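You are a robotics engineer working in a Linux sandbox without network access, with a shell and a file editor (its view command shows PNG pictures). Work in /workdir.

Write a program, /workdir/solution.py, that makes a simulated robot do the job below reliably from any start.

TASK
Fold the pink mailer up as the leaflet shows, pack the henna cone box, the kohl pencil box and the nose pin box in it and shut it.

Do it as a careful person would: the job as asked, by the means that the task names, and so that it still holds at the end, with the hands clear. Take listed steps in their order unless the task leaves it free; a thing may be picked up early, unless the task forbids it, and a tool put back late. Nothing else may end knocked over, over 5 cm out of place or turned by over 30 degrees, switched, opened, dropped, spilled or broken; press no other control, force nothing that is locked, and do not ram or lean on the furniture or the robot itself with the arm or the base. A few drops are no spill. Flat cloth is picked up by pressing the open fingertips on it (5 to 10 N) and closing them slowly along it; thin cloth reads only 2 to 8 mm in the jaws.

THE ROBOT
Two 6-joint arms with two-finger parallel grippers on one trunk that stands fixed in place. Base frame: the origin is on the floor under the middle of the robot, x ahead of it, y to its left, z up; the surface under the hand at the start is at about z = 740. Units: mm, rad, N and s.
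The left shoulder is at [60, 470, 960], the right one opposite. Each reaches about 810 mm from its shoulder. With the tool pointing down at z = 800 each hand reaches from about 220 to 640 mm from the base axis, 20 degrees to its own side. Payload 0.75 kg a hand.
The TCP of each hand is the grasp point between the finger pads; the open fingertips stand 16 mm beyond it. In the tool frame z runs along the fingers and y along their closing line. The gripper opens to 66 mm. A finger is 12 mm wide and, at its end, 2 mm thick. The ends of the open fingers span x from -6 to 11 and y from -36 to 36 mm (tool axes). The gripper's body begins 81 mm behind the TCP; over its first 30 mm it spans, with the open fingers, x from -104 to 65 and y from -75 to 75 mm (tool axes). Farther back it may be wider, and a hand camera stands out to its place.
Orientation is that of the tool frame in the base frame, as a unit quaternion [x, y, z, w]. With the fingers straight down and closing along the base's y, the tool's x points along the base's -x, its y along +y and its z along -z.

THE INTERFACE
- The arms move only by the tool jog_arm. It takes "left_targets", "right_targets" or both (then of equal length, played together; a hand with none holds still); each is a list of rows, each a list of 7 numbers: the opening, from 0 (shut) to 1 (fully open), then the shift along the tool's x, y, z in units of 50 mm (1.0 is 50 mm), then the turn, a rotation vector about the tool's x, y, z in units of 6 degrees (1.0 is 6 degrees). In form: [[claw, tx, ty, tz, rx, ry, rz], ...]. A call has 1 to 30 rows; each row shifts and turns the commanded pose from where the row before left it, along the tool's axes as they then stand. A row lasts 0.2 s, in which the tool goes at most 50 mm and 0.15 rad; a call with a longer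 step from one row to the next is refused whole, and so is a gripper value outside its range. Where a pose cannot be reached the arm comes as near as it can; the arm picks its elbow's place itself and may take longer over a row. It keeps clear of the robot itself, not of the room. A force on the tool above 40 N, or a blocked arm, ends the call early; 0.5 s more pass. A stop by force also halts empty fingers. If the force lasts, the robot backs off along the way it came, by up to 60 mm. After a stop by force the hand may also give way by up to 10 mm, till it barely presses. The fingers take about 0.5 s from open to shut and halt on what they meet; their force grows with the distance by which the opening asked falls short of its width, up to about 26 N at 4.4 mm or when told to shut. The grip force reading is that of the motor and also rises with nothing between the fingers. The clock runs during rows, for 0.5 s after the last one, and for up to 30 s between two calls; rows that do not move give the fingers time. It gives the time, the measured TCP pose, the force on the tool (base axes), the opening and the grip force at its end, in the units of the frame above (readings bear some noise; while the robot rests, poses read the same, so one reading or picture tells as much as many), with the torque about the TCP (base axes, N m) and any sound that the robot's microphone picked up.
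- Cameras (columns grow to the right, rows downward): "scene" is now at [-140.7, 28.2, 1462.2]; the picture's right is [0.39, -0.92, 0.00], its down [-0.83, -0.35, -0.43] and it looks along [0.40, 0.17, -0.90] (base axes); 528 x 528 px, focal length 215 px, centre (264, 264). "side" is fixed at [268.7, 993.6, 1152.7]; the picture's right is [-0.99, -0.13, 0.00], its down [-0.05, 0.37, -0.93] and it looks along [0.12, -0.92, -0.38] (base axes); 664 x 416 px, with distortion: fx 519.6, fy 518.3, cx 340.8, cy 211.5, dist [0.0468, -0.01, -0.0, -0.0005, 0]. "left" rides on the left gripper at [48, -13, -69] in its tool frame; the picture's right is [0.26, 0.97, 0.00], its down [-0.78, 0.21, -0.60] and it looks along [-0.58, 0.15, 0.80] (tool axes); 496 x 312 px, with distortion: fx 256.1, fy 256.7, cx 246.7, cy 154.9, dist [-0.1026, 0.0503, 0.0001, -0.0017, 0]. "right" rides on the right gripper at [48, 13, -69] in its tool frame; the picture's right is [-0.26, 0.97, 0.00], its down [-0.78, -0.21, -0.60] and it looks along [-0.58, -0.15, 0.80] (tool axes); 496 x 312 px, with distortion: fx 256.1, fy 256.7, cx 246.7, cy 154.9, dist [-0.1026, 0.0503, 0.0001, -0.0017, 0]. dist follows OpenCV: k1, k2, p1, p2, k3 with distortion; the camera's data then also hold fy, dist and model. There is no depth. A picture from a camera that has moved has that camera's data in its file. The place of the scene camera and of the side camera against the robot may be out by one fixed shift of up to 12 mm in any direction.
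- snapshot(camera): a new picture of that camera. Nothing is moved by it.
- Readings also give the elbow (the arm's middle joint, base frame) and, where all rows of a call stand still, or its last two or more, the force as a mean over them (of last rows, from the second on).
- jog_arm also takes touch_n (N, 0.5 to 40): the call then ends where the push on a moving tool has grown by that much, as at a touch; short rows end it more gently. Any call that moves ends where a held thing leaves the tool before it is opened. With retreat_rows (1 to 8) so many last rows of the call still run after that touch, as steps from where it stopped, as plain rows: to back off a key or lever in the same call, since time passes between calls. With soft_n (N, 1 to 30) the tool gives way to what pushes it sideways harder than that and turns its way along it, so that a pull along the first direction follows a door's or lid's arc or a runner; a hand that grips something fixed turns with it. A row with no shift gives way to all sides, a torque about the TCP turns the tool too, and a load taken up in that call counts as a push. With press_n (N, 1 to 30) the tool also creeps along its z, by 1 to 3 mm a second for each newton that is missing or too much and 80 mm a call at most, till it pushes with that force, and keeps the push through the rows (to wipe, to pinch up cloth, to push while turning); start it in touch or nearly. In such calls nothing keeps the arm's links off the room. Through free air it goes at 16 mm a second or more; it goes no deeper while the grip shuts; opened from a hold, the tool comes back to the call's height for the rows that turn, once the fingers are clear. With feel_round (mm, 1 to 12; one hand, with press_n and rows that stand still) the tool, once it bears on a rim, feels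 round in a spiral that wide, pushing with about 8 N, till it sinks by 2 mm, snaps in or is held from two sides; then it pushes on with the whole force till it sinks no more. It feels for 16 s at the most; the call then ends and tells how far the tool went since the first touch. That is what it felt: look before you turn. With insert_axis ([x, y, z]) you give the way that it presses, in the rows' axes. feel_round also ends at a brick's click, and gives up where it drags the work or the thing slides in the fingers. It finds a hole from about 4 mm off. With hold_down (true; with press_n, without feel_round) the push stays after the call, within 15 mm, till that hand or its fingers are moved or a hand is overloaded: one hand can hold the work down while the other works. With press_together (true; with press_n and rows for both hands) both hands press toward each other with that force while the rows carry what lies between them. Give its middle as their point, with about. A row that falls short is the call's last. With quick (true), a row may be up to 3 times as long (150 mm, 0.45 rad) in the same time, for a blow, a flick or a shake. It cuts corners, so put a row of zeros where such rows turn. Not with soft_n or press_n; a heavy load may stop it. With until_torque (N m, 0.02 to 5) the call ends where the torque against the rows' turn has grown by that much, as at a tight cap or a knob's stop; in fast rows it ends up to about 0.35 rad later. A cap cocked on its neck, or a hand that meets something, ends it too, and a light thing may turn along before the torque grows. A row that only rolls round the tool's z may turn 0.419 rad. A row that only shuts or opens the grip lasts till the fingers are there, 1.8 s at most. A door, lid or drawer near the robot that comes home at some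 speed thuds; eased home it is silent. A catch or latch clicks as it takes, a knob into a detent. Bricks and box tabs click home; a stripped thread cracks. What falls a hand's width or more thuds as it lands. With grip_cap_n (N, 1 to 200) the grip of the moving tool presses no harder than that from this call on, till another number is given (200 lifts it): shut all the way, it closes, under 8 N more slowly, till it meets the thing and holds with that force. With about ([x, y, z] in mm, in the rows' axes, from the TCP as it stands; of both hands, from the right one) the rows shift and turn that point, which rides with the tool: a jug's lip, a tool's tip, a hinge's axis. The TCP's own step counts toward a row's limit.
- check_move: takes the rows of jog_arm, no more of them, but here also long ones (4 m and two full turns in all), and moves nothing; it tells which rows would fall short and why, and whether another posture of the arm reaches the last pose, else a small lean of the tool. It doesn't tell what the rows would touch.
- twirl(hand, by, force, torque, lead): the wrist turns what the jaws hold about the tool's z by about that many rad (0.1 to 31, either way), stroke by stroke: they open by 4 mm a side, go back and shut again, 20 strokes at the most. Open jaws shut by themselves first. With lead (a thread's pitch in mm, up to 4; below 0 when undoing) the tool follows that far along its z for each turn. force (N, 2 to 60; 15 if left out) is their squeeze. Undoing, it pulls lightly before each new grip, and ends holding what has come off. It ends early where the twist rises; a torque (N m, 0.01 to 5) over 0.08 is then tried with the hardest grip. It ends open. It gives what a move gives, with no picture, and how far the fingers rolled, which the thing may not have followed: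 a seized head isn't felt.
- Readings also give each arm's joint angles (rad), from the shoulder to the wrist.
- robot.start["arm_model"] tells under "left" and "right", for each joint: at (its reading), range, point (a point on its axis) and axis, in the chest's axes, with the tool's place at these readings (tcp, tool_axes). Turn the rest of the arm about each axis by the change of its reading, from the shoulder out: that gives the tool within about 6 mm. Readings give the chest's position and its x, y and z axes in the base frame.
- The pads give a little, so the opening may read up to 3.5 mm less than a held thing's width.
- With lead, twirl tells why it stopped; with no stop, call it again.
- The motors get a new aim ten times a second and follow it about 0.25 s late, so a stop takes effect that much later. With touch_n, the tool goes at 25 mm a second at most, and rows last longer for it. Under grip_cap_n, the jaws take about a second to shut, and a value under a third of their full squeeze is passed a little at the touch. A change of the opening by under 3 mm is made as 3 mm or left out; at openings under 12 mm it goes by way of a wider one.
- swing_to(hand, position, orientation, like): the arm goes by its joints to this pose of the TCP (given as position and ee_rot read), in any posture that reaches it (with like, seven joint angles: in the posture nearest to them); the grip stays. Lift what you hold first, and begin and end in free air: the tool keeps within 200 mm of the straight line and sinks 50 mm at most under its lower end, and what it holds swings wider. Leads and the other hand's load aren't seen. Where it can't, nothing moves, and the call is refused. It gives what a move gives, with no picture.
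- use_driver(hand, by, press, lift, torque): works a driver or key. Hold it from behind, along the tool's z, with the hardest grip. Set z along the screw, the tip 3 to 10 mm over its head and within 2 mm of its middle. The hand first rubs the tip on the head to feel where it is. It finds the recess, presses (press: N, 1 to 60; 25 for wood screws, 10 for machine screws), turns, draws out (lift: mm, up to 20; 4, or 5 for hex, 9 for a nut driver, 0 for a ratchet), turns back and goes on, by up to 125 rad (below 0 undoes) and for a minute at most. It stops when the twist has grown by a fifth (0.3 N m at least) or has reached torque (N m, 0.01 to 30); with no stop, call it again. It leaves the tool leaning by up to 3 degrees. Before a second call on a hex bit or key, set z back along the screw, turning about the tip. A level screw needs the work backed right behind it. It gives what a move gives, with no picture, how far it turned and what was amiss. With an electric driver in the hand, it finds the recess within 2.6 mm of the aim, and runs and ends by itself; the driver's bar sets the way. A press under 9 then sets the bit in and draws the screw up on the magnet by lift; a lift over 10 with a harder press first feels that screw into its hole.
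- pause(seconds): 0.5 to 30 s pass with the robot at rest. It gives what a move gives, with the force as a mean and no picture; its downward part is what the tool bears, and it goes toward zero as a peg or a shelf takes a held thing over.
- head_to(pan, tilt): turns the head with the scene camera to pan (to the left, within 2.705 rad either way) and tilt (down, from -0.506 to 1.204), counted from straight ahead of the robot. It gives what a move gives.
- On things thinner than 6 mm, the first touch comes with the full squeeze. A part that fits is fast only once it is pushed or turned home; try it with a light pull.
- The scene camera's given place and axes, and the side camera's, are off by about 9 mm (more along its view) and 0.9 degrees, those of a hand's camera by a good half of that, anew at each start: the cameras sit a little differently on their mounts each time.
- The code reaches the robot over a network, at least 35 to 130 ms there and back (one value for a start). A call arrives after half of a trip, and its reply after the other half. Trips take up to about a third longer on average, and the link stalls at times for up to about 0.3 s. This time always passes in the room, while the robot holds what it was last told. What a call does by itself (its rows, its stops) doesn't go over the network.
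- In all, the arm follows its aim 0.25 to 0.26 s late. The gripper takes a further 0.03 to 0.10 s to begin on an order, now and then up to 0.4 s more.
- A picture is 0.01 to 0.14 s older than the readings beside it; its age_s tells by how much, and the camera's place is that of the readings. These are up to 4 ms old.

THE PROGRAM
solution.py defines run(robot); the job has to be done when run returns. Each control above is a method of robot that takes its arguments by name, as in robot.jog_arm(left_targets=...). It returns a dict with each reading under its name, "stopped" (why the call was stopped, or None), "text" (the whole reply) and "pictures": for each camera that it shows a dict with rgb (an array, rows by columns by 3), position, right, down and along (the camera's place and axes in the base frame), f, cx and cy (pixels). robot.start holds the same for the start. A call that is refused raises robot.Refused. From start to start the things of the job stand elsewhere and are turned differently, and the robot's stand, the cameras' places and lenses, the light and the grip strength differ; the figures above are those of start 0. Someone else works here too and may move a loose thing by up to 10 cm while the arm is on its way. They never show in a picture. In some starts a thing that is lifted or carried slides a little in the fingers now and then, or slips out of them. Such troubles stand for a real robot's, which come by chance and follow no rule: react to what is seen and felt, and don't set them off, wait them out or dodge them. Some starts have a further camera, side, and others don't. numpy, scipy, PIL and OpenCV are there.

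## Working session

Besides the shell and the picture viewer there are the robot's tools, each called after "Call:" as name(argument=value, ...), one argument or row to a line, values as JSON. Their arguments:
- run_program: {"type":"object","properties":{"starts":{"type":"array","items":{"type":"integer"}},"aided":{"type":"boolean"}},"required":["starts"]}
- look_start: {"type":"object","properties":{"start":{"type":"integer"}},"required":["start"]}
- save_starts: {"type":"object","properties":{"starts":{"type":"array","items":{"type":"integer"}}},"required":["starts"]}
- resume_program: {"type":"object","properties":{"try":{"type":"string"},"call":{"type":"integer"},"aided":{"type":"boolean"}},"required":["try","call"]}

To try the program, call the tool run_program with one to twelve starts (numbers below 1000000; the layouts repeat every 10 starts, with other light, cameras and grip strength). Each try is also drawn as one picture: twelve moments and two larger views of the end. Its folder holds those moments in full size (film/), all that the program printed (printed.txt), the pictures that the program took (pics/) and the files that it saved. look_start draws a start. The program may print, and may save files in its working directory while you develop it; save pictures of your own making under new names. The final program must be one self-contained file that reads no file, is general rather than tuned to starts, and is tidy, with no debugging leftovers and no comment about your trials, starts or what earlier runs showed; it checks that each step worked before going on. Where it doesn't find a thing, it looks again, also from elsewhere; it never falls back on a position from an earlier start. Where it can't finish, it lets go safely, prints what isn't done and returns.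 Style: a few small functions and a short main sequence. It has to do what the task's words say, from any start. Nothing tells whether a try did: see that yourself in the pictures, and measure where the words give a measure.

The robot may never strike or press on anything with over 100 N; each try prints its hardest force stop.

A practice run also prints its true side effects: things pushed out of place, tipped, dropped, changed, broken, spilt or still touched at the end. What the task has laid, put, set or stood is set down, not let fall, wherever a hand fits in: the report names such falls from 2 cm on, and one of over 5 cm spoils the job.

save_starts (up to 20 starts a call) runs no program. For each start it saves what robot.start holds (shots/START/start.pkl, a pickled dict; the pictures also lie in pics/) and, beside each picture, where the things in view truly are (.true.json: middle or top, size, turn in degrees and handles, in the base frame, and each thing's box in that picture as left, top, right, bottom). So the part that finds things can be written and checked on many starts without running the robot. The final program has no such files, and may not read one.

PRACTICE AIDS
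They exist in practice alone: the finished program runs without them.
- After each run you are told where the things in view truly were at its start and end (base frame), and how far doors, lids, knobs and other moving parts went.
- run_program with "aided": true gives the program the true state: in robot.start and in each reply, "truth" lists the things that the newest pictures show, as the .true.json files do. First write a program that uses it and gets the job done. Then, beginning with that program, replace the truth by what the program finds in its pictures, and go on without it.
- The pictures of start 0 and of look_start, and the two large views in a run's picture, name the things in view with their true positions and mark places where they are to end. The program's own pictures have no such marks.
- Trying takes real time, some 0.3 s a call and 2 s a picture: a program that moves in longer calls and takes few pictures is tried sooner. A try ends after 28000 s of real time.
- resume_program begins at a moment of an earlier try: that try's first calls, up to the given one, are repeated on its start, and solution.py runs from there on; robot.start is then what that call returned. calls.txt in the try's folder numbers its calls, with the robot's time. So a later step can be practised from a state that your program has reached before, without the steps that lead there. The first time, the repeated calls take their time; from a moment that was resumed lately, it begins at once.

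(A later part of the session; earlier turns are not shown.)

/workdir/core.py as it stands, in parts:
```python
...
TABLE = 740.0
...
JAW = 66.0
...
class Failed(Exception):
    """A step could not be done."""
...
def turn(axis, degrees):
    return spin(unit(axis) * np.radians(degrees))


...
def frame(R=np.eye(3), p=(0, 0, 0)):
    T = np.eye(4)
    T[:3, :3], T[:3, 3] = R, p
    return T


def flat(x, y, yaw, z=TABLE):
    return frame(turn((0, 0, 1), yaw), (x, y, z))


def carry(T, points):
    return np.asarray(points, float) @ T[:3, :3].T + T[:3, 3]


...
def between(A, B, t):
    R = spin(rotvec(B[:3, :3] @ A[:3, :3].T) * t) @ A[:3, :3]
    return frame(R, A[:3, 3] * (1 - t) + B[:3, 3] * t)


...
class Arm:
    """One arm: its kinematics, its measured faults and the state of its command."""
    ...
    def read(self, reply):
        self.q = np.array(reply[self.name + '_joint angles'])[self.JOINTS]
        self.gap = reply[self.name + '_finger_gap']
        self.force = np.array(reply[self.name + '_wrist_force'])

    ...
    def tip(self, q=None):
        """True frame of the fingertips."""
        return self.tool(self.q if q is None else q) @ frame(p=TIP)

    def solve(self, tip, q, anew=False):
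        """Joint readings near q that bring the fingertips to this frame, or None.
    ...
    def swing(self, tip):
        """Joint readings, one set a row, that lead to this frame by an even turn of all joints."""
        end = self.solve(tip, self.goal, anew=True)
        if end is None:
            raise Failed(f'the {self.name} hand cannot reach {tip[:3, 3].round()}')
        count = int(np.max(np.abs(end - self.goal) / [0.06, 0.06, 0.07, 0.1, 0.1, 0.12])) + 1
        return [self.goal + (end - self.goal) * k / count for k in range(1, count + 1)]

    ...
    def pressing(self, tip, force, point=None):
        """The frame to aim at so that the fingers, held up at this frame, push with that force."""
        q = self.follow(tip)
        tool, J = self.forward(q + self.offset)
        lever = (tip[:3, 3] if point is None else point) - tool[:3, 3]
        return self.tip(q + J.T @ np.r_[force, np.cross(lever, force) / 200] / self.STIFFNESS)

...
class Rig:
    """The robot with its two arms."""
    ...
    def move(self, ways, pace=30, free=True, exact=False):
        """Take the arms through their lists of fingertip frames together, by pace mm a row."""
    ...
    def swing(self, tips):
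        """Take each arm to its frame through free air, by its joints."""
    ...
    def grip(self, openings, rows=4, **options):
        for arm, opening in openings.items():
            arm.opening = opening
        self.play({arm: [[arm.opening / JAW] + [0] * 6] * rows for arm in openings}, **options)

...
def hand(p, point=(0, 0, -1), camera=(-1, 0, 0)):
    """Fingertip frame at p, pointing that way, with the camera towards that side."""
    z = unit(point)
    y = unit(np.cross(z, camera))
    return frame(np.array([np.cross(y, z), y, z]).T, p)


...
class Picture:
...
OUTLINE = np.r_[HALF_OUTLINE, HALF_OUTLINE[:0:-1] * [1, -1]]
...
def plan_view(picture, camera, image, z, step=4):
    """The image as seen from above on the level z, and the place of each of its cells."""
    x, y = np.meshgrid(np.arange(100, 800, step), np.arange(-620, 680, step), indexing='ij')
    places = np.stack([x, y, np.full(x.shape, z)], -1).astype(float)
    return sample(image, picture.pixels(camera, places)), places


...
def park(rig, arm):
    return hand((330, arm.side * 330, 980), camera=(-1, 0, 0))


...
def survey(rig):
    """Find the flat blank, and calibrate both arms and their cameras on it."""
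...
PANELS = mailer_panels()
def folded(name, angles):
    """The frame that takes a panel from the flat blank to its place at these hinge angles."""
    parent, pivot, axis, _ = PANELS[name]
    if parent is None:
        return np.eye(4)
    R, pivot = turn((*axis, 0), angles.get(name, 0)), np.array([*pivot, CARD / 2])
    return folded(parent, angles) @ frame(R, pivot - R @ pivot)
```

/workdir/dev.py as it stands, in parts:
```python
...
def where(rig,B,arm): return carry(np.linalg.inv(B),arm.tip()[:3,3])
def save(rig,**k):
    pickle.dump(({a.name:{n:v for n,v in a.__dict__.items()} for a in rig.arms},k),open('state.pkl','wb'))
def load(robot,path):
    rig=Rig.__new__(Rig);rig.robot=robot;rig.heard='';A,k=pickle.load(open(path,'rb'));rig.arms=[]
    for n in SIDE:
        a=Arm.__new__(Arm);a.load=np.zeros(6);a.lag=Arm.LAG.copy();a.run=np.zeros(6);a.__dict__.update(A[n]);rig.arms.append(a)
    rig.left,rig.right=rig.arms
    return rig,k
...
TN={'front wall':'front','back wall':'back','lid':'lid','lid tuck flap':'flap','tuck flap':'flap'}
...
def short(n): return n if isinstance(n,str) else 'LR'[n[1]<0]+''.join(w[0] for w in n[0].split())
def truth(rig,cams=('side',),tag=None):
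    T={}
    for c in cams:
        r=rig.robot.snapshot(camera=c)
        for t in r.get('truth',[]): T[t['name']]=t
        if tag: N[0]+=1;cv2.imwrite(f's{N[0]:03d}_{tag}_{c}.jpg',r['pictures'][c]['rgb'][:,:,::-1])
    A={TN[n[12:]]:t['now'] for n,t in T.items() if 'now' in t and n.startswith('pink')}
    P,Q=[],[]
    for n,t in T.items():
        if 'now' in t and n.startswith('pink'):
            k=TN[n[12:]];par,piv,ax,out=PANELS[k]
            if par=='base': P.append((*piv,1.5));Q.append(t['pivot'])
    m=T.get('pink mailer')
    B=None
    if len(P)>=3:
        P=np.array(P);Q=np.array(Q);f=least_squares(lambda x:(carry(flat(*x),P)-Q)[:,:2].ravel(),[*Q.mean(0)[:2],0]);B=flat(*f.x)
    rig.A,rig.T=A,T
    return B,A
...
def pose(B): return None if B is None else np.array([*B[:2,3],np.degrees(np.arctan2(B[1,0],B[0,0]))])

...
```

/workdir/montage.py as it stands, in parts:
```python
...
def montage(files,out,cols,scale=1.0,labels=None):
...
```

```bash
cd /workdir && python3 -c "
import json
d=json.load(open('shots/0/pics/000_scene.true.json'))
for t in (d if isinstance(d,list) else d['things'] if 'things' in d else d): print(t)
" | cut -c1-420; ls v; cat montage.py
```

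```text
{'name': 'pink mailer', 'centre': [354.0, 168.0, 741.0], 'size': [196.0, 113.0, 3.0], 'yaw': -71.0, 'tilt': 0, 'foot_top_z': [740.0, 743.0], 'box': [248, 212, 300, 240]}
{'name': 'henna cone box', 'centre': [318.0, 473.0, 749.0], 'size': [125.0, 40.0, 18.0], 'yaw': 151.0, 'tilt': 0, 'foot_top_z': [740.0, 758.0], 'box': [184, 194, 217, 218]}
{'name': 'pink mailer inside', 'top': [357.0, 169.0, 743.0], 'size': [152.0, 86.0], 'yaw': -71.0}
{'name': 'kohl pencil box', 'centre': [429.0, -138.0, 748.0], 'size': [130.0, 28.0, 16.0], 'yaw': -61.0, 'tilt': 0, 'foot_top_z': [740.0, 756.0], 'box': [339, 231, 376, 241]}
{'name': 'nose pin box', 'centre': [543.0, -104.0, 749.0], 'size': [55.0, 45.0, 18.0], 'yaw': -55.0, 'tilt': 0, 'foot_top_z': [740.0, 758.0], 'box': [346, 205, 364, 218]}
{'name': 'pink mailer right inner wall', 'centre': [417.0, -21.0, 741.0], 'handles': [[425.0, -43.0, 741.0]], 'moves': 'turns', 'axis': [-0.95, -0.32, 0.0], 'pivot': [407.0, 9.0, 741.0], 'now': 0.0, 'shut_open': [90.0, 0.0], 'box': [318, 217, 335, 241]}
{'name': 'pink mailer right wall top', 'centre': [406.0, 12.0, 741.0], 'moves': 'turns', 'axis': [-0.95, -0.32, 0.0], 'pivot': [405.0, 15.0, 741.0], 'now': 0.0, 'shut_open': [90.0, 0.0], 'box': [316, 217, 319, 240]}
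{'name': 'pink mailer right front ear', 'centre': [310.0, 27.0, 741.0], 'handles': [[320.0, 10.0, 741.0]], 'moves': 'turns', 'axis': [-0.95, -0.32, 0.0], 'pivot': [300.0, 50.0, 741.0], 'now': -0.0, 'shut_open': [90.0, 0.0], 'box': [299, 240, 313, 254]}
{'name': 'pink mailer right outer wall', 'centre': [395.0, 45.0, 741.0], 'moves': 'turns', 'axis': [-0.95, -0.32, 0.0], 'pivot': [385.0, 75.0, 741.0], 'now': -0.0, 'shut_open': [90.0, 0.0], 'box': [300, 215, 317, 241]}
{'name': 'pink mailer right back ear', 'centre': [474.0, 82.0, 741.0], 'handles': [[477.0, 63.0, 741.0]], 'moves': 'turns', 'axis': [-0.95, -0.32, 0.0], 'pivot': [468.0, 107.0, 741.0], 'now': 0.0, 'shut_open': [90.0, 0.0], 'box': [299, 203, 312, 216]}
{'name': 'pink mailer front wall', 'centre': [270.0, 140.0, 741.0], 'moves': 'turns', 'axis': [-0.32, 0.95, 0.0], 'pivot': [300.0, 150.0, 741.0], 'now': 0.0, 'shut_open': [90.0, 0.0], 'box': [248, 236, 299, 254]}
{'name': 'pink mailer left back ear', 'centre': [397.0, 310.0, 741.0], 'handles': [[387.0, 327.0, 741.0]], 'moves': 'turns', 'axis': [0.95, 0.32, 0.0], 'pivot': [407.0, 286.0, 741.0], 'now': 0.0, 'shut_open': [90.0, 0.0], 'box': [239, 200, 253, 212]}
{'name': 'pink mailer left lid wing', 'centre': [484.0, 329.0, 741.0], 'handles': [[487.0, 354.0, 741.0]], 'moves': 'turns', 'axis': [0.95, 0.32, 0.0], 'pivot': [489.0, 306.0, 741.0], 'now': 0.0, 'shut_open': [90.0, 0.0], 'box': [244, 182, 257, 200]}
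{'name': 'pink mailer left inner wall', 'centre': [290.0, 357.0, 741.0], 'handles': [[282.0, 379.0, 741.0]], 'moves': 'turns', 'axis': [0.95, 0.32, 0.0], 'pivot': [300.0, 327.0, 741.0], 'now': 0.0, 'shut_open': [90.0, 0.0], 'box': [214, 211, 234, 234]}
{'name': 'pink mailer back wall', 'centre': [437.0, 196.0, 741.0], 'moves': 'turns', 'axis': [0.32, -0.95, 0.0], 'pivot': [407.0, 186.0, 741.0], 'now': -0.0, 'shut_open': [90.0, 0.0], 'box': [252, 200, 299, 215]}
{'name': 'pink mailer left wall top', 'centre': [301.0, 324.0, 741.0], 'moves': 'turns', 'axis': [0.95, 0.32, 0.0], 'pivot': [302.0, 321.0, 741.0], 'now': 0.0, 'shut_open': [90.0, 0.0], 'box': [230, 211, 235, 234]}
a.png
b.png
scene.png
side.png
import sys,cv2,numpy as np
def montage(files,out,cols,scale=1.0,labels=None):
    ims=[cv2.imread(f) if isinstance(f,str) else f for f in files]
    ims=[cv2.resize(i,None,fx=scale,fy=scale,interpolation=cv2.INTER_CUBIC if scale>1 else cv2.INTER_AREA) for i in ims]
    h=max(i.shape[0] for i in ims); w=max(i.shape[1] for i in ims)
    rows=(len(ims)+cols-1)//cols
    M=np.zeros((rows*h,cols*w,3),np.uint8)
    for k,i in enumerate(ims):
        r,c=divmod(k,cols); M[r*h:r*h+i.shape[0],c*w:c*w+i.shape[1]]=i
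        lab=labels[k] if labels else (files[k].split('/')[-1] if isinstance(files[k],str) else str(k))
        cv2.putText(M,lab,(c*w+3,r*h+14),0,0.45,(0,0,0),3);cv2.putText(M,lab,(c*w+3,r*h+14),0,0.45,(0,255,255),1)
    cv2.imwrite(out,M)
if __name__=='__main__':
    montage(sys.argv[4:],sys.argv[1],int(sys.argv[2]),float(sys.argv[3]))
```

View /workdir/start0/pics/000_side.png

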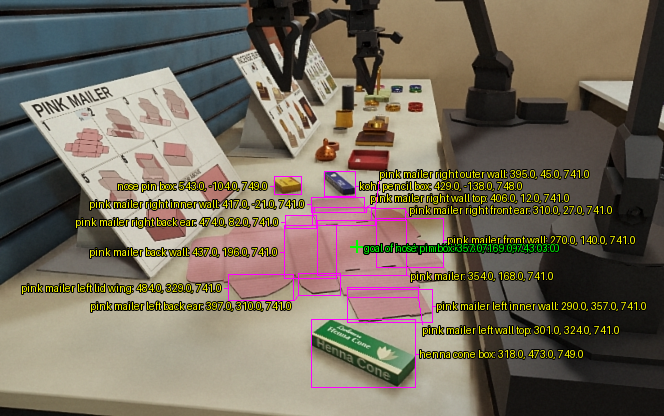

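View /workdir/start0/pics/000_scene.png

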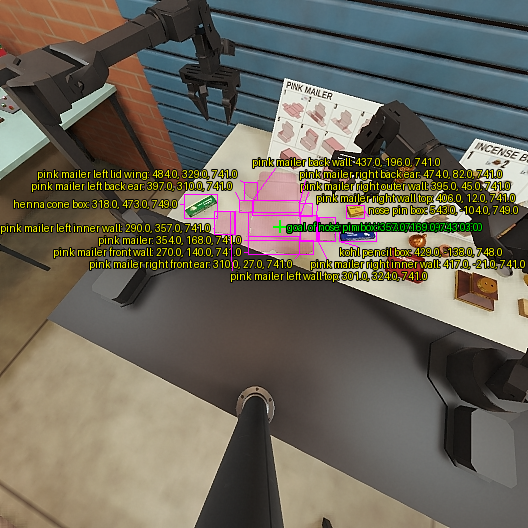

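```bash
cd /workdir && cat > lay.py <<'E'
from dev import *
import json,glob
from montage import montage
ims=[]
for s in range(10):
    st=pickle.load(open(f'shots/{s}/start.pkl','rb'));p=Picture(st['pictures']['scene'])
    T={}
    for f in glob.glob(f'shots/{s}/pics/*.true.json'):
        for t in json.load(open(f)): T[t['name']]=t
    v=np.stack([plan_view(p,p.place,p.rgb[:,:,c],TABLE,2.5)[0] for c in (2,1,0)],-1)
    v=np.ascontiguousarray(np.nan_to_num(v)[::-1,::-1].astype(np.uint8))
    px=lambda q:np.int32([[(680-y)/2.5,(800-x)/2.5] for x,y in q])
    cv2.polylines(v,[px(OUTLINE+(345,15))],True,(255,0,0),1)
    ims.append(v)
    print(s,[(n[:5],t['centre'][:2],t['yaw']) for n,t in T.items() if 'size' in t and 'centre' in t and n[:5] in('pink ','henna','kohl ','nose ')],[(n,t['centre'],t['size']) for n,t in T.items() if 'size' in t and 'centre' in t and n[:5] not in('pink ','henna','kohl ','nose ')][:0])
montage(ims,'v/a.png',3,1.0,[str(i) for i in range(10)])
E
python3 lay.py
```

```text
Traceback (most recent call last):
  File "/workdir/lay.py", line 9, in <module>
    for t in json.load(open(f)): T[t['name']]=t
                                   ~^^^^^^^^
TypeError: string indices must be integers, not 'str'
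```

View /workdir/v/a.png

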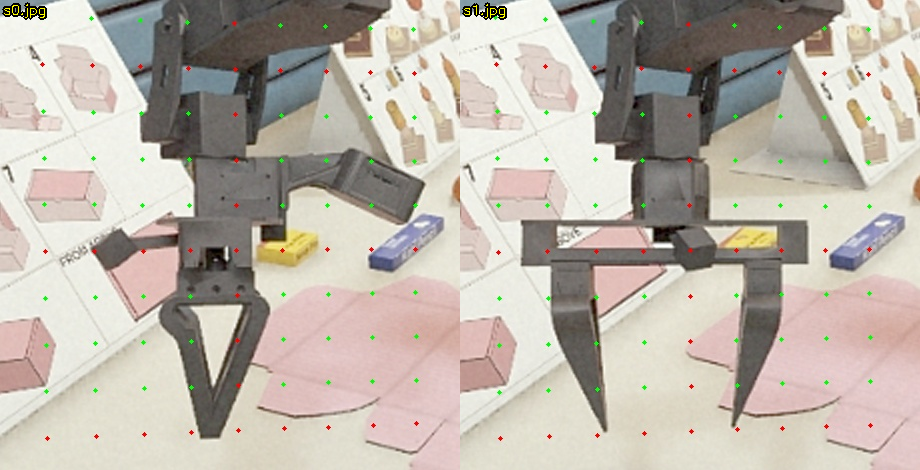

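```bash
cd /workdir && sed -i "s/for t in json.load(open(f)):/for t in json.load(open(f))['things']:/" lay.py && python3 lay.py
```

```text
0 [('pink ', [354.0, 168.0], -71.0), ('henna', [318.0, 473.0], 151.0), ('kohl ', [429.0, -138.0], -61.0), ('nose ', [543.0, -104.0], -55.0)] []
1 [('pink ', [310.0, 72.0], -54.0), ('henna', [597.0, 389.0], 56.0), ('kohl ', [447.0, -253.0], 32.0), ('nose ', [592.0, -83.0], -147.0)] []
2 [('pink ', [353.0, 43.0], -121.0), ('henna', [608.0, 468.0], -180.0), ('kohl ', [442.0, -181.0], 23.0), ('nose ', [610.0, -107.0], -59.0)] []
3 [('pink ', [340.0, -124.0], -73.0), ('henna', [592.0, 347.0], 103.0), ('kohl ', [602.0, -350.0], -88.0), ('nose ', [503.0, -296.0], 0.0)] []
4 [('pink ', [342.0, 54.0], -75.0), ('henna', [564.0, 334.0], -67.0), ('kohl ', [605.0, -302.0], -153.0), ('nose ', [474.0, -277.0], -56.0)] []
5 [('pink ', [317.0, 130.0], -60.0), ('henna', [349.0, 485.0], 52.0), ('kohl ', [323.0, -151.0], 146.0), ('nose ', [515.0, -154.0], -10.0)] []
6 [('pink ', [330.0, 42.0], -94.0), ('henna', [614.0, 385.0], -178.0), ('kohl ', [559.0, -178.0], -93.0), ('nose ', [668.0, -114.0], 90.0)] []
7 [('pink ', [291.0, 118.0], -97.0), ('henna', [363.0, 471.0], -127.0), ('kohl ', [346.0, -159.0], -115.0), ('nose ', [580.0, -183.0], -66.0)] []
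8 [('pink ', [354.0, 17.0], -116.0), ('henna', [606.0, 277.0], -106.0), ('kohl ', [584.0, -280.0], -86.0), ('nose ', [356.0, -233.0], -170.0)] []
9 [('pink ', [297.0, 85.0], -77.0), ('henna', [440.0, 471.0], -11.0), ('kohl ', [581.0, -70.0], 104.0), ('nose ', [451.0, -140.0], -161.0)] []
```

View /workdir/v/a.png

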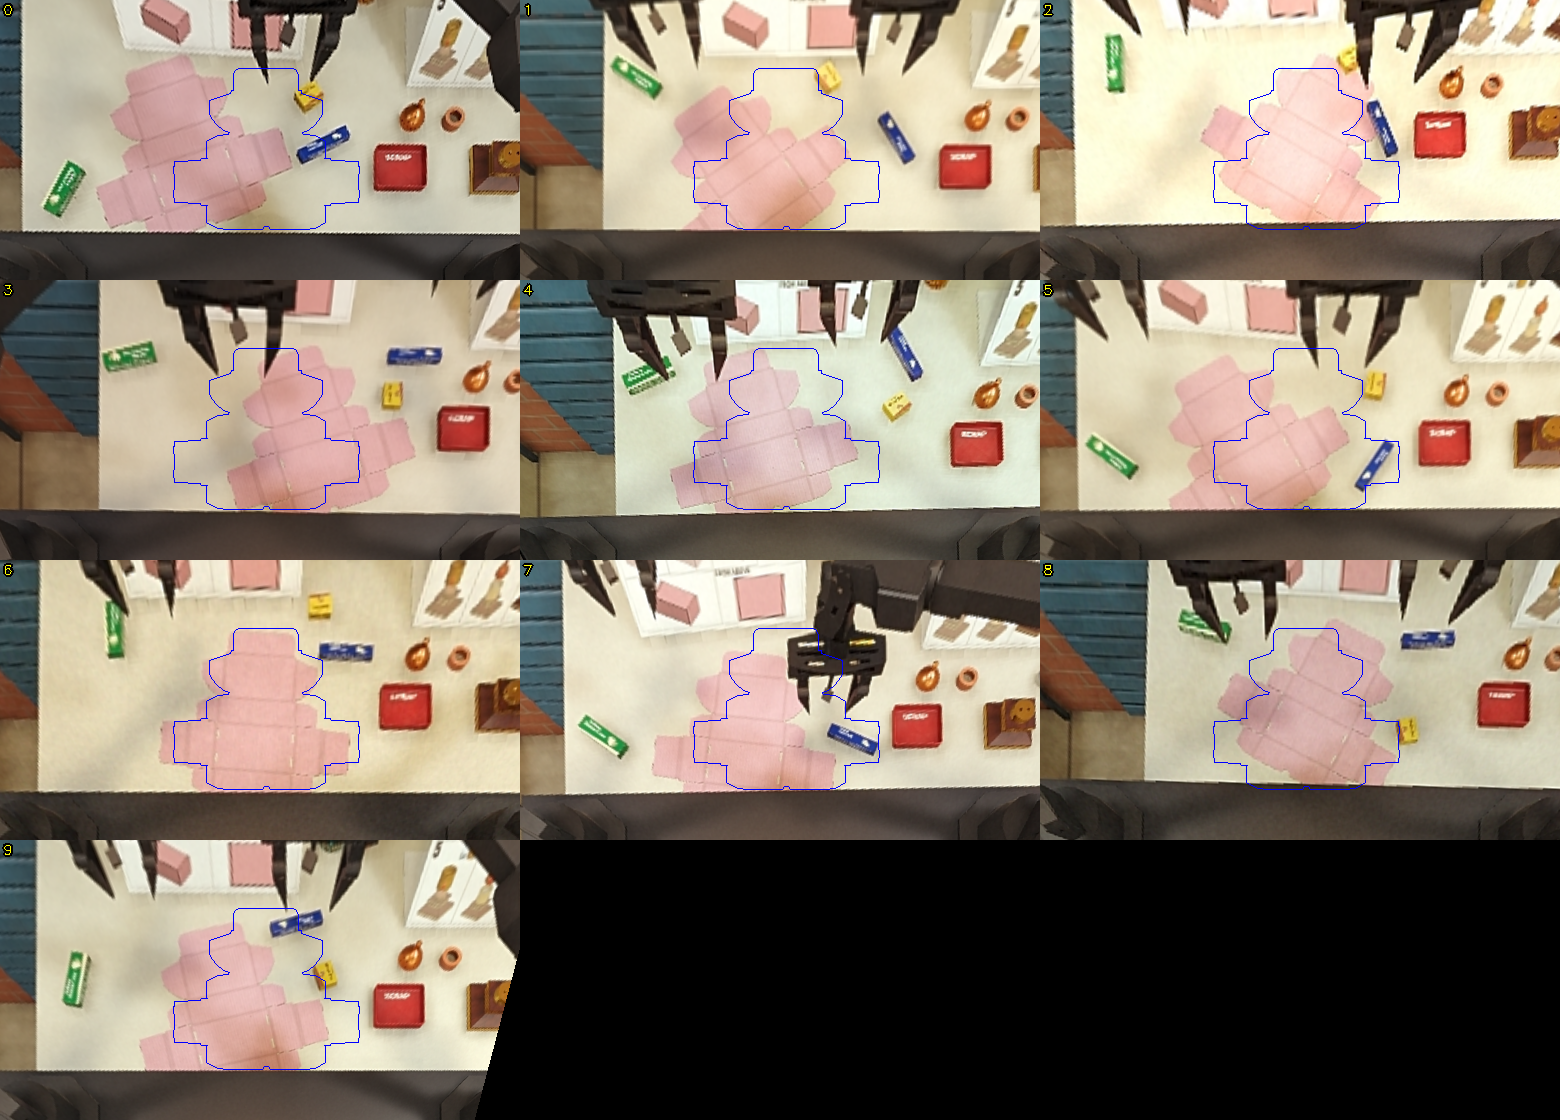

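```bash
cd /workdir
cat > clear.py <<'E'
from dev import *
from scipy.spatial import cKDTree
def _box(x,y,z,n=6):
    g=[np.linspace(a,b,max(2,int(abs(b-a)/n)+1)) for a,b in (x,y,z)]
    P=np.stack(np.meshgrid(*g,indexing='ij'),-1);m=np.zeros(P.shape[:3],bool);m[[0,-1]]=m[:,[0,-1]]=m[:,:,[0,-1]]=True
    return P[m]
def hand_points(gap,side=1):
    out={}
    for s,n in ((1,'+'),(-1,'-')):
        f=[]
        for d in np.r_[0:70:2.5]:
            for x in np.linspace(-4.6-0.358*min(d,62),5+0.208*min(d,62),3+int(d/8)):
                for y in (0,1+0.41*min(d,58)): f.append((x,s*(gap/2+y),-d))
        f=np.array(f);out['tip'+n]=f[f[:,2]>-9];out['fin'+n]=np.r_[f[f[:,2]<=-9],_box((-22,18),(s*gap/2,s*(gap/2+25)),(-88,-70))]
    out['rail']=_box((-22,16),(-76,76),(-113,-89))
    out['cam']=_box((20,61),(-13*side-12,-13*side+12),(-110,-87))
    out['d405']=_box((-119,-25),(-22,22),(-155,-112),9)
    out['body']=_box((-32,22),(-22,22),(-235,-113),9)
    return out
def panel_dist(P,name,A):
    T=folded(name,A);Q=carry(np.linalg.inv(T),P);poly=np.array(PANELS[name][3],float)
    a,b=poly,np.roll(poly,-1,0);d=b-a
    t=np.clip(((Q[:,None,:2]-a)*d).sum(2)/(d*d).sum(1),0,1);e=np.linalg.norm(Q[:,None,:2]-a-t[...,None]*d,axis=2).min(1)
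    cr=d[:,0]*(Q[:,None,1]-a[:,1])-d[:,1]*(Q[:,None,0]-a[:,0]);ins=(cr>=0).all(1)|(cr<=0).all(1)
    return np.hypot(np.where(ins,0,e),np.maximum(np.abs(Q[:,2]-1.5)-1.5,0))
HOME=flat(345,15,0)
_st=pickle.load(open('/workdir/shots/16/start.pkl','rb'))
ARMS={1:Arm('left',_st),-1:Arm('right',_st)}
def check(hands,A,B=HOME,skip=(),lim=10,q={}):
    """hands: {side:(tip frame in base, gap)} -> {what:clearance}"""
    out={};pts={}
    for s,(T,gap) in hands.items():
        n='LR'[s<0];arm=ARMS[s];hp={k:carry(T,v) for k,v in hand_points(gap,s).items()};pts[s]=np.concatenate(list(hp.values()))
        j=arm.solve(T,q[s]) if q.get(s) is not None else arm.solve(T,arm.zero,anew=True)
        if j is None: out[n+' IK']=-99
        else:
            if q.get(s) is not None and np.abs(j-q[s]).max()>0.6: out[n+' jump']=-np.abs(j-q[s]).max()
            if abs(j[4])<0.2: out[n+' sing']=abs(j[4])
        q[s]=j
        for k,P in hp.items():
            Q=carry(np.linalg.inv(B),P)
            if k[:3] not in('tip','fin'): out[f'{n}{k}/table']=Q[:,2].min()
            elif Q[:,2].min()<0: out[f'{n}{k}/table']=Q[:,2].min()
            out[f'{n}{k}/plate']=np.hypot(np.maximum(P[:,0]-165,0),np.maximum(P[:,2]-835,0)).min()-12
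            for name in PANELS:
                key=f'{n}{k}/{short(name)}'
                if not any(x in key for x in skip): out[key]=panel_dist(Q,name,A).min()
    if len(pts)==2: out['hands']=cKDTree(pts[1]).query(pts[-1])[0].min()-25
    return {k:v for k,v in out.items() if v<lim}
def sweep(states,skip=(),lim=8,B=HOME):
    worst={};q={}
    for lab,hands,A in states:
        for k,v in check(hands,A,B,skip,lim,q).items(): worst.setdefault(k,[]).append((v,lab))
    print('; '.join(f'{k} {min(v)[0]:.0f}@{min(v)[1]}[{v[0][1]}..{v[-1][1]}]' for k,v in sorted(worst.items(),key=lambda kv:min(kv[1])[0])) or 'clear',{s:None if j is None else j.round(1).tolist() for s,j in q.items()})
E
cat > job.py <<'E'
from core import *

HOME = flat(345, 15, 0)
SIZES = {'henna cone box': (125, 40, 18), 'kohl pencil box': (130, 28, 16), 'nose pin box': (55, 45, 18)}


def above(T, height):
    return frame(p=(0, 0, height)) @ T


def lean(degrees, towards):
    """The way the fingers point when the hand leans by so much towards that compass direction."""
    return -turn((0, 0, 1), towards) @ turn((0, 1, 0), degrees)[:, 2]


def grasps(size):
    """Fingertip frames and widths for taking a box, in its own frame, the most upright first."""
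    ways = [(0, size[1]), (180, size[1])] + [(90, size[0]), (270, size[0])] * (size[0] < JAW - 8)
    for along, across in sorted(itertools.product(range(-48, 49, 12), (0, -7, 7)), key=lambda t: abs(t[0]) + 4 * abs(t[1])):
        for yaw, width in ways:
            R = turn((0, 0, 1), yaw) @ turn((1, 0, 0), across) @ turn((0, 1, 0), along) @ hand((0, 0, 0))[:3, :3]
            yield frame(R, (0, 0, 4 + 5 * np.sin(np.radians(abs(along))) + width / 2 * np.sin(np.radians(abs(across)))) + 5 * R[:, 2] * [1, 1, 0]), width


def within_reach(arm, tip, rise=60):
    q = arm.solve(above(tip, rise), arm.zero, anew=True)
    return q is not None and abs(q[5]) < 2.6 and q[4] > 0.25 and arm.solve(tip, q) is not None


def shift(rig, arm, size, box, places):
    for grasp, width in grasps(size):
        good = [p for p in places if within_reach(arm, p @ grasp)] if within_reach(arm, box @ grasp) else []
        if good:
            break
    else:
        raise Failed('a box is out of reach')
    take, put = box @ grasp, good[0] @ grasp
    rig.grip({arm: min(JAW, width + 20)}, rows=1, grip_cap_n=200)
    rig.swing({arm: above(take, 70)})
    rig.move({arm: [above(take, 25), take]}, pace=12)
    rig.grip({arm: 0}, rows=3, grip_cap_n=7)
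    print('grip', arm.gap, width, grasp[:3, 2])
    rig.move({arm: [above(take, 45)]}, pace=15)
    rig.swing({arm: above(put, 45)})
    rig.move({arm: [above(put, 10), put]}, pace=8)
    rig.grip({arm: min(JAW, width + 16)}, rows=3, grip_cap_n=200)
    rig.move({arm: [above(put, 70)]})


def drag(rig, arm, blank, goal):
    s = arm.side
    press = lambda w: hand((0, 30 * s, w), lean(30, 90 * s), (0, -s, 0))
    rig.grip({arm: JAW}, rows=1)
    rig.swing({arm: blank @ press(70)})
    rig.move({arm: [blank @ press(12)]}, exact=True)
    way = [between(blank, goal, t) @ press(6) for t in np.linspace(0, 1, 12)]
    rig.move({arm: [way[0], arm.pressing(way[0], (0, 0, -12))]}, pace=3, free=False)
    print('press', arm.force)
    rig.move({arm: [arm.pressing(tip, (0, 0, -12)) for tip in way]}, pace=8, free=False)
    print('dragged', arm.force, carry(np.linalg.inv(goal), arm.tip()[:3, 3]))
    rig.move({arm: [goal @ press(20)]}, pace=5, free=False)
    rig.move({arm: [goal @ press(70)]})
E
cat > solution.py <<'E'
import sys; sys.path.insert(0,'/workdir')
from dev import *
from job import *
def run(robot):
    rig=Rig(robot);L,R=rig.arms
    B=survey(rig)
    Bt,A=truth(rig,('scene',));D=B@np.linalg.inv(Bt);print('B',pose(B),pose(Bt))
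    box=lambda n:D@flat(*rig.T[n]['centre'][:2],rig.T[n]['yaw'])
    for n,x,y in (('kohl pencil box',265,-390),('nose pin box',325,-390)):
        shift(rig,R,SIZES[n],box(n),[flat(x,y,a) for a in (90,-90,0,180)[:2 if n[0]=='k' else 4]])
        rig.swing({R:park(rig,R)});truth(rig,('scene',));print(n,pose(box(n)))
    H=L if B[1,3]>-40 else R
    for k in range(2):
        drag(rig,H,B,HOME);rig.swing({H:park(rig,H)})
        B=D@truth(rig,('scene',))[0];print('B',pose(B))
        if np.abs(pose(B)-pose(HOME)).max()<4:break
    save(rig,B=B,D=D)
E
python3 -c "import job,clear"
```

```text
(no output)
```

Call:
run_program(
  starts=[10,16],
  aided=true,
)

```text
start 10: the program crashed; ended at 59 s after 27 calls; force stops 0; side effects: none; picture: runs/022_start10/film.png
truly, at the start (base frame, mm): pink mailer middle [354.0, 168.0, 741.0], turned -71.0 degrees; henna cone box middle [318.0, 473.0, 749.0], turned 151.0 degrees; pink mailer inside top [357.0, 169.0, 743.0], turned -71.0 degrees; kohl pencil box middle [429.0, -138.0, 748.0], turned -61.0 degrees; nose pin box middle [543.0, -104.0, 749.0], turned -55.0 degrees; pink mailer right inner wall middle [417.0, -21.0, 741.0], turned to 0.0 degrees (shut 90.0, open 0.0); pink mailer right wall top middle [406.0, 12.0, 741.0], turned to 0.0 degrees (shut 90.0, open 0.0); pink mailer right front ear middle [310.0, 27.0, 741.0], turned to -0.0 degrees (shut 90.0, open 0.0); pink mailer right outer wall middle [395.0, 45.0, 741.0], turned to -0.0 degrees (shut 90.0, open 0.0); pink mailer right back ear middle [474.0, 82.0, 741.0], turned to 0.0 degrees (shut 90.0, open 0.0); pink mailer front wall middle [270.0, 140.0, 741.0], turned to 0.0 degrees (shut 90.0, open 0.0); pink mailer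 left back ear middle [397.0, 310.0, 741.0], turned to 0.0 degrees (shut 90.0, open 0.0); pink mailer left wall top middle [301.0, 324.0, 741.0], turned to 0.0 degrees (shut 90.0, open 0.0); pink mailer left outer wall middle [312.0, 291.0, 741.0], turned to -0.0 degrees (shut 90.0, open 0.0); pink mailer left inner wall middle [290.0, 357.0, 741.0], turned to 0.0 degrees (shut 90.0, open 0.0); pink mailer left lid wing middle [484.0, 329.0, 741.0], turned to 0.0 degrees (shut 90.0, open 0.0)
truly, at the end (base frame, mm): pink mailer middle [354.0, 168.0, 741.0], turned -71.0 degrees; henna cone box middle [318.0, 473.0, 749.0], turned 151.0 degrees; pink mailer inside top [357.0, 169.0, 743.0], turned -71.0 degrees; kohl pencil box middle [429.0, -138.0, 748.0], turned -61.0 degrees; nose pin box middle [543.0, -104.0, 749.0], turned -55.0 degrees; scrap tray middle [373.0, -320.0, 751.0], turned -90.0 degrees; pink mailer left wall top middle [301.0, 324.0, 741.0], turned to 0.0 degrees (shut 90.0, open 0.0); pink mailer left outer wall middle [312.0, 291.0, 741.0], turned to -0.0 degrees (shut 90.0, open 0.0); pink mailer left inner wall middle [290.0, 357.0, 741.0], turned to 0.0 degrees (shut 90.0, open 0.0); pink mailer left back ear middle [397.0, 310.0, 741.0], turned to 0.0 degrees (shut 90.0, open 0.0); pink mailer left front ear middle [233.0, 254.0, 741.0], turned to -0.0 degrees (shut 90.0, open 0.0); pierced copper dome middle [493.0, -350.0, 769.0], turned 90.0 degrees; pink mailer left lid wing middle [484.0, 329.0, 741.0], turned to 0.0 degrees (shut 90.0, open 0.0); pink mailer back wall middle [437.0, 196.0, 741.0], turned to -0.0 degrees (shut 90.0, open 0.0); clay guard ring middle [493.0, -450.0, 749.0], turned 90.0 degrees; incense burner middle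 [373.0, -550.0, 771.0], turned -90.0 degrees
truly, parts that move: pink mailer right inner wall turns from 90 (shut) to 0 (open) degrees: 0 at the start, 0 to 0 on the way, 0 at the end; pink mailer right wall top turns from 90 (shut) to 0 (open) degrees: 0 at the start, 0 to 0 on the way, 0 at the end; pink mailer right front ear turns from 90 (shut) to 0 (open) degrees: -0 at the start, -0 to -0 on the way, -0 at the end; pink mailer right outer wall turns from 90 (shut) to 0 (open) degrees: -0 at the start, -0 to -0 on the way, -0 at the end; pink mailer right back ear turns from 90 (shut) to 0 (open) degrees: 0 at the start, 0 to 0 on the way, 0 at the end; pink mailer front wall turns from 90 (shut) to 0 (open) degrees: 0 at the start, 0 to 0 on the way, 0 at the end; pink mailer left back ear turns from 90 (shut) to 0 (open) degrees: 0 at the start, 0 to 0 on the way, 0 at the end; pink mailer left wall top turns from 90 (shut) to 0 (open) degrees: 0 at the start, 0 to 0 on the way, 0 at the end
Traceback (most recent call last):
ValueError: not enough values to unpack (expected 2, got 0)

During handling of the above exception, another exception occurred:

Traceback (most recent call last):
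  File "solution.py", line 7, in run
    Bt,A=truth(rig,('scene',));D=B@np.linalg.inv(Bt);print('B',pose(B),pose(Bt))
                                   ~~~~~~~~~~~~~^^^^
numpy.linalg.LinAlgError: 0-dimensional array given. Array must be at least two-dimensional

start 16: the program crashed; ended at 62 s after 29 calls; force stops 0; side effects: none; picture: runs/022_start16/film.png
truly, at the start (base frame, mm): pink mailer middle [330.0, 42.0, 741.0], turned -94.0 degrees; henna cone box middle [614.0, 385.0, 749.0], turned -178.0 degrees; pink mailer inside top [334.0, 42.0, 743.0], turned -94.0 degrees; kohl pencil box middle [559.0, -178.0, 748.0], turned -93.0 degrees; nose pin box middle [668.0, -114.0, 749.0], turned 90.0 degrees; pink mailer left outer wall middle [339.0, 172.0, 741.0], turned to -0.0 degrees (shut 90.0, open 0.0); pink mailer left wall top middle [341.0, 207.0, 741.0], turned to 0.0 degrees (shut 90.0, open 0.0); pink mailer left front ear middle [252.0, 168.0, 741.0], turned to -0.0 degrees (shut 90.0, open 0.0); pink mailer left inner wall middle [343.0, 241.0, 741.0], turned to 0.0 degrees (shut 90.0, open 0.0); pink mailer left back ear middle [424.0, 157.0, 741.0], turned to 0.0 degrees (shut 90.0, open 0.0); pink mailer front wall middle [243.0, 48.0, 741.0], turned to -0.0 degrees (shut 90.0, open 0.0); pink mailer right outer wall middle [322.0, -87.0, 741.0], turned to -0.0 degrees (shut 90.0, open 0.0); pink mailer right front ear middle [236.0, -72.0, 741.0], turned to -0.0 degrees (shut 90.0, open 0.0); pink mailer right wall top middle [320.0, -122.0, 741.0], turned to 0.0 degrees (shut 90.0, open 0.0); pink mailer right inner wall middle [317.0, -156.0, 741.0], turned to 0.0 degrees (shut 90.0, open 0.0); pink mailer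 back wall middle [418.0, 37.0, 741.0], turned to -0.0 degrees (shut 90.0, open 0.0)
truly, at the end (base frame, mm): pink mailer middle [330.0, 42.0, 741.0], turned -94.0 degrees; henna cone box middle [614.0, 385.0, 749.0], turned -178.0 degrees; pink mailer inside top [334.0, 42.0, 743.0], turned -94.0 degrees; kohl pencil box middle [559.0, -178.0, 748.0], turned -93.0 degrees; nose pin box middle [668.0, -114.0, 749.0], turned 90.0 degrees; scrap tray middle [423.0, -320.0, 751.0], turned -90.0 degrees; pink mailer left inner wall middle [343.0, 241.0, 741.0], turned to 0.0 degrees (shut 90.0, open 0.0); pink mailer left wall top middle [341.0, 207.0, 741.0], turned to 0.0 degrees (shut 90.0, open 0.0); pink mailer left outer wall middle [339.0, 172.0, 741.0], turned to -0.0 degrees (shut 90.0, open 0.0); pink mailer right inner wall middle [317.0, -156.0, 741.0], turned to 0.0 degrees (shut 90.0, open 0.0); pink mailer left front ear middle [252.0, 168.0, 741.0], turned to -0.0 degrees (shut 90.0, open 0.0); pierced copper dome middle [543.0, -350.0, 769.0], turned 90.0 degrees; pink mailer left back ear middle [424.0, 157.0, 741.0], turned to 0.0 degrees (shut 90.0, open 0.0); incense burner middle [423.0, -550.0, 771.0], turned -90.0 degrees; pink mailer right wall top middle [320.0, -122.0, 741.0], turned to 0.0 degrees (shut 90.0, open 0.0); clay guard ring middle [543.0, -450.0, 749.0], turned 90.0 degrees
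truly, parts that move: pink mailer left outer wall turns from 90 (shut) to 0 (open) degrees: -0 at the start, -0 to -0 on the way, -0 at the end; pink mailer left wall top turns from 90 (shut) to 0 (open) degrees: 0 at the start, 0 to 0 on the way, 0 at the end; pink mailer left front ear turns from 90 (shut) to 0 (open) degrees: -0 at the start, -0 to -0 on the way, -0 at the end; pink mailer left inner wall turns from 90 (shut) to 0 (open) degrees: 0 at the start, 0 to 0 on the way, 0 at the end; pink mailer left back ear turns from 90 (shut) to 0 (open) degrees: 0 at the start, 0 to 0 on the way, 0 at the end; pink mailer front wall turns from 90 (shut) to 0 (open) degrees: -0 at the start, -0 to -0 on the way, -0 at the end; pink mailer right outer wall turns from 90 (shut) to 0 (open) degrees: -0 at the start, -0 to -0 on the way, -0 at the end; pink mailer right front ear turns from 90 (shut) to 0 (open) degrees: -0 at the start, -0 to -0 on the way, -0 at the end
Traceback (most recent call last):
ValueError: not enough values to unpack (expected 2, got 0)

During handling of the above exception, another exception occurred:

Traceback (most recent call last):
  File "solution.py", line 7, in run
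    Bt,A=truth(rig,('scene',));D=B@np.linalg.inv(Bt);print('B',pose(B),pose(Bt))
                                   ~~~~~~~~~~~~~^^^^
numpy.linalg.LinAlgError: 0-dimensional array given. Array must be at least two-dimensional
```

```bash
cd /workdir && python3 - <<'E'
s=open('dev.py').read()
a=s.index("    m=T.get('pink mailer')\n    B=None");b=s.index("    rig.A,rig.T=A,T")
s=s[:a]+'''    m=T.get('pink mailer');B=None
    if m: P.append((0,0,1.5));Q.append(m['centre'])
    for n,t in T.items():
        if 'now' in t and n.startswith('pink'):
            k=TN[n[12:]];par,piv,ax,out=PANELS[k]
            if par!='base' and par in A and (PANELS[par][0]=='base' or PANELS[par][0] in A):
                pv={'wing':(172.5,piv[1]),'front ear':(-88.7,piv[1]),'back ear':(88.7,piv[1])}.get(k[0],piv)
                if k[0] not in ('wing','front ear','back ear'): P.append(carry(folded(par,A),(*pv,1.5)));Q.append(t['pivot'])
    if len(P)>=2 or m:
        P=np.array(P);Q=np.array(Q);f=least_squares(lambda x:np.r_[(carry(flat(*x),P)-Q)[:,:2].ravel(),(x[2]-m['yaw']-90) if m else 0],[*Q.mean(0)[:2],0]);B=flat(*f.x)
'''+s[b:]
open('dev.py','w').write(s)
s=open('solution.py').read()
s=s.replace("    B=survey(rig)\n    Bt,A=truth(rig,('scene',));","    T0={t['name']:t for t in robot.start['truth']};B=survey(rig);m=T0['pink mailer']\n    Bt=flat(*m['centre'][:2],m['yaw']+90);")
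s=s.replace("rig.T[n]","T0[n]").replace("truth(rig,('scene',));print(n,pose(box(n)))","truth(rig,('scene',));print(n,rig.T.get(n))").replace("B=D@truth(rig,('scene',))[0]","B=D@truth(rig,('scene',H.name))[0]")
open('solution.py','w').write(s)
E
cat runs/022_start16/calls.txt | tail -5; cat solution.py
```

```text
25 51.4 s snapshot
26 54.9 s jog_arm
27 54.9 s snapshot
28 57.9 s jog_arm
29 62.1 s snapshot
import sys; sys.path.insert(0,'/workdir')
from dev import *
from job import *
def run(robot):
    rig=Rig(robot);L,R=rig.arms
    T0={t['name']:t for t in robot.start['truth']};B=survey(rig);m=T0['pink mailer']
    Bt=flat(*m['centre'][:2],m['yaw']+90);D=B@np.linalg.inv(Bt);print('B',pose(B),pose(Bt))
    box=lambda n:D@flat(*T0[n]['centre'][:2],T0[n]['yaw'])
    for n,x,y in (('kohl pencil box',265,-390),('nose pin box',325,-390)):
        shift(rig,R,SIZES[n],box(n),[flat(x,y,a) for a in (90,-90,0,180)[:2 if n[0]=='k' else 4]])
        rig.swing({R:park(rig,R)});truth(rig,('scene',));print(n,rig.T.get(n))
    H=L if B[1,3]>-40 else R
    for k in range(2):
        drag(rig,H,B,HOME);rig.swing({H:park(rig,H)})
        B=D@truth(rig,('scene',H.name))[0];print('B',pose(B))
        if np.abs(pose(B)-pose(HOME)).max()<4:break
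    save(rig,B=B,D=D)
```

Call:
run_program(
  starts=[16],
  aided=true,
)

```text
start 16: the program ran to its end; ended at 141 s after 63 calls; force stops 0; side effects: ib dome was pushed out of place; ib scrap was pushed out of place; picture: runs/023_start16/film.png
truly, at the start (base frame, mm): pink mailer middle [330.0, 42.0, 741.0], turned -94.0 degrees; henna cone box middle [614.0, 385.0, 749.0], turned -178.0 degrees; pink mailer inside top [334.0, 42.0, 743.0], turned -94.0 degrees; kohl pencil box middle [559.0, -178.0, 748.0], turned -93.0 degrees; nose pin box middle [668.0, -114.0, 749.0], turned 90.0 degrees; pink mailer left outer wall middle [339.0, 172.0, 741.0], turned to -0.0 degrees (shut 90.0, open 0.0); pink mailer left wall top middle [341.0, 207.0, 741.0], turned to 0.0 degrees (shut 90.0, open 0.0); pink mailer left front ear middle [252.0, 168.0, 741.0], turned to -0.0 degrees (shut 90.0, open 0.0); pink mailer left inner wall middle [343.0, 241.0, 741.0], turned to 0.0 degrees (shut 90.0, open 0.0); pink mailer left back ear middle [424.0, 157.0, 741.0], turned to 0.0 degrees (shut 90.0, open 0.0); pink mailer front wall middle [243.0, 48.0, 741.0], turned to -0.0 degrees (shut 90.0, open 0.0); pink mailer right outer wall middle [322.0, -87.0, 741.0], turned to -0.0 degrees (shut 90.0, open 0.0); pink mailer right front ear middle [236.0, -72.0, 741.0], turned to -0.0 degrees (shut 90.0, open 0.0); pink mailer right wall top middle [320.0, -122.0, 741.0], turned to 0.0 degrees (shut 90.0, open 0.0); pink mailer right inner wall middle [317.0, -156.0, 741.0], turned to 0.0 degrees (shut 90.0, open 0.0); pink mailer back wall middle [418.0, 37.0, 741.0], turned to -0.0 degrees (shut 90.0, open 0.0)
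truly, at the end (base frame, mm): pink mailer middle [345.0, 17.0, 741.0], turned -91.0 degrees; henna cone box middle [614.0, 385.0, 749.0], turned -178.0 degrees; pink mailer inside top [349.0, 17.0, 743.0], turned -91.0 degrees; kohl pencil box middle [271.0, -389.0, 748.0], turned 90.0 degrees; nose pin box middle [332.0, -394.0, 760.0], turned 170.0 degrees; scrap tray middle [367.0, -308.0, 751.0], turned -126.0 degrees; pink mailer left inner wall middle [348.0, 216.0, 742.0], turned to -0.0 degrees (shut 90.0, open 0.0); pierced copper dome middle [403.0, -466.0, 769.0], turned 167.0 degrees; pink mailer left wall top middle [347.0, 182.0, 742.0], turned to -0.0 degrees (shut 90.0, open 0.0); pink mailer right inner wall middle [341.0, -182.0, 742.0], turned to 0.0 degrees (shut 90.0, open 0.0); pink mailer left outer wall middle [347.0, 147.0, 742.0], turned to 0.0 degrees (shut 90.0, open 0.0); pink mailer right wall top middle [342.0, -148.0, 742.0], turned to 0.0 degrees (shut 90.0, open 0.0); pink mailer left front ear middle [260.0, 139.0, 742.0], turned to 0.0 degrees (shut 90.0, open 0.0); incense burner middle [423.0, -550.0, 771.0], turned -90.0 degrees; pink mailer left back ear middle [433.0, 136.0, 742.0], turned to 0.0 degrees (shut 90.0, open 0.0); pink mailer right outer wall middle [342.0, -113.0, 742.0], turned to 0.0 degrees (shut 90.0, open 0.0)
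truly, parts that move: pink mailer left outer wall turns from 90 (shut) to 0 (open) degrees: -0 at the start, -0 to -0 on the way, 0 at the end; pink mailer left wall top turns from 90 (shut) to 0 (open) degrees: 0 at the start, 0 to 0 on the way, -0 at the end; pink mailer left front ear turns from 90 (shut) to 0 (open) degrees: -0 at the start, -0 to -0 on the way, 0 at the end; pink mailer left inner wall turns from 90 (shut) to 0 (open) degrees: 0 at the start, 0 to 0 on the way, -0 at the end; pink mailer left back ear turns from 90 (shut) to 0 (open) degrees: 0 at the start, 0 to 0 on the way, 0 at the end; pink mailer front wall turns from 90 (shut) to 0 (open) degrees: -0 at the start, -0 to -0 on the way, 0 at the end; pink mailer right outer wall turns from 90 (shut) to 0 (open) degrees: -0 at the start, -0 to 0.1 on the way, 0 at the end; pink mailer right front ear turns from 90 (shut) to 0 (open) degrees: -0 at the start, -0 to -0 on the way, 0 at the end
B [326.6  41.1  -3.8] [330.  42.  -4.]
grip 27.5 28 [ 0.  0. -1.]
kohl pencil box {'name': 'kohl pencil box', 'centre': [271.0, -389.0, 748.0], 'size': [130.0, 28.0, 16.0], 'yaw': 90.0, 'tilt': 0, 'foot_top_z': [740.0, 756.0]}
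grip 55.4 55 [ 0.1 -0.7 -0.7]
nose pin box {'name': 'nose pin box', 'centre': [332.0, -394.0, 760.0], 'size': [55.0, 45.0, 18.0], 'yaw': 170.0, 'tilt': 33, 'foot_top_z': [740.0, 780.0]}
press [ 2.9 -2.6 14. ]
dragged [-4.6  9.5 17.2] [-0.7 32.5  4.9]
B [341.3  16.4  -0.7]
```

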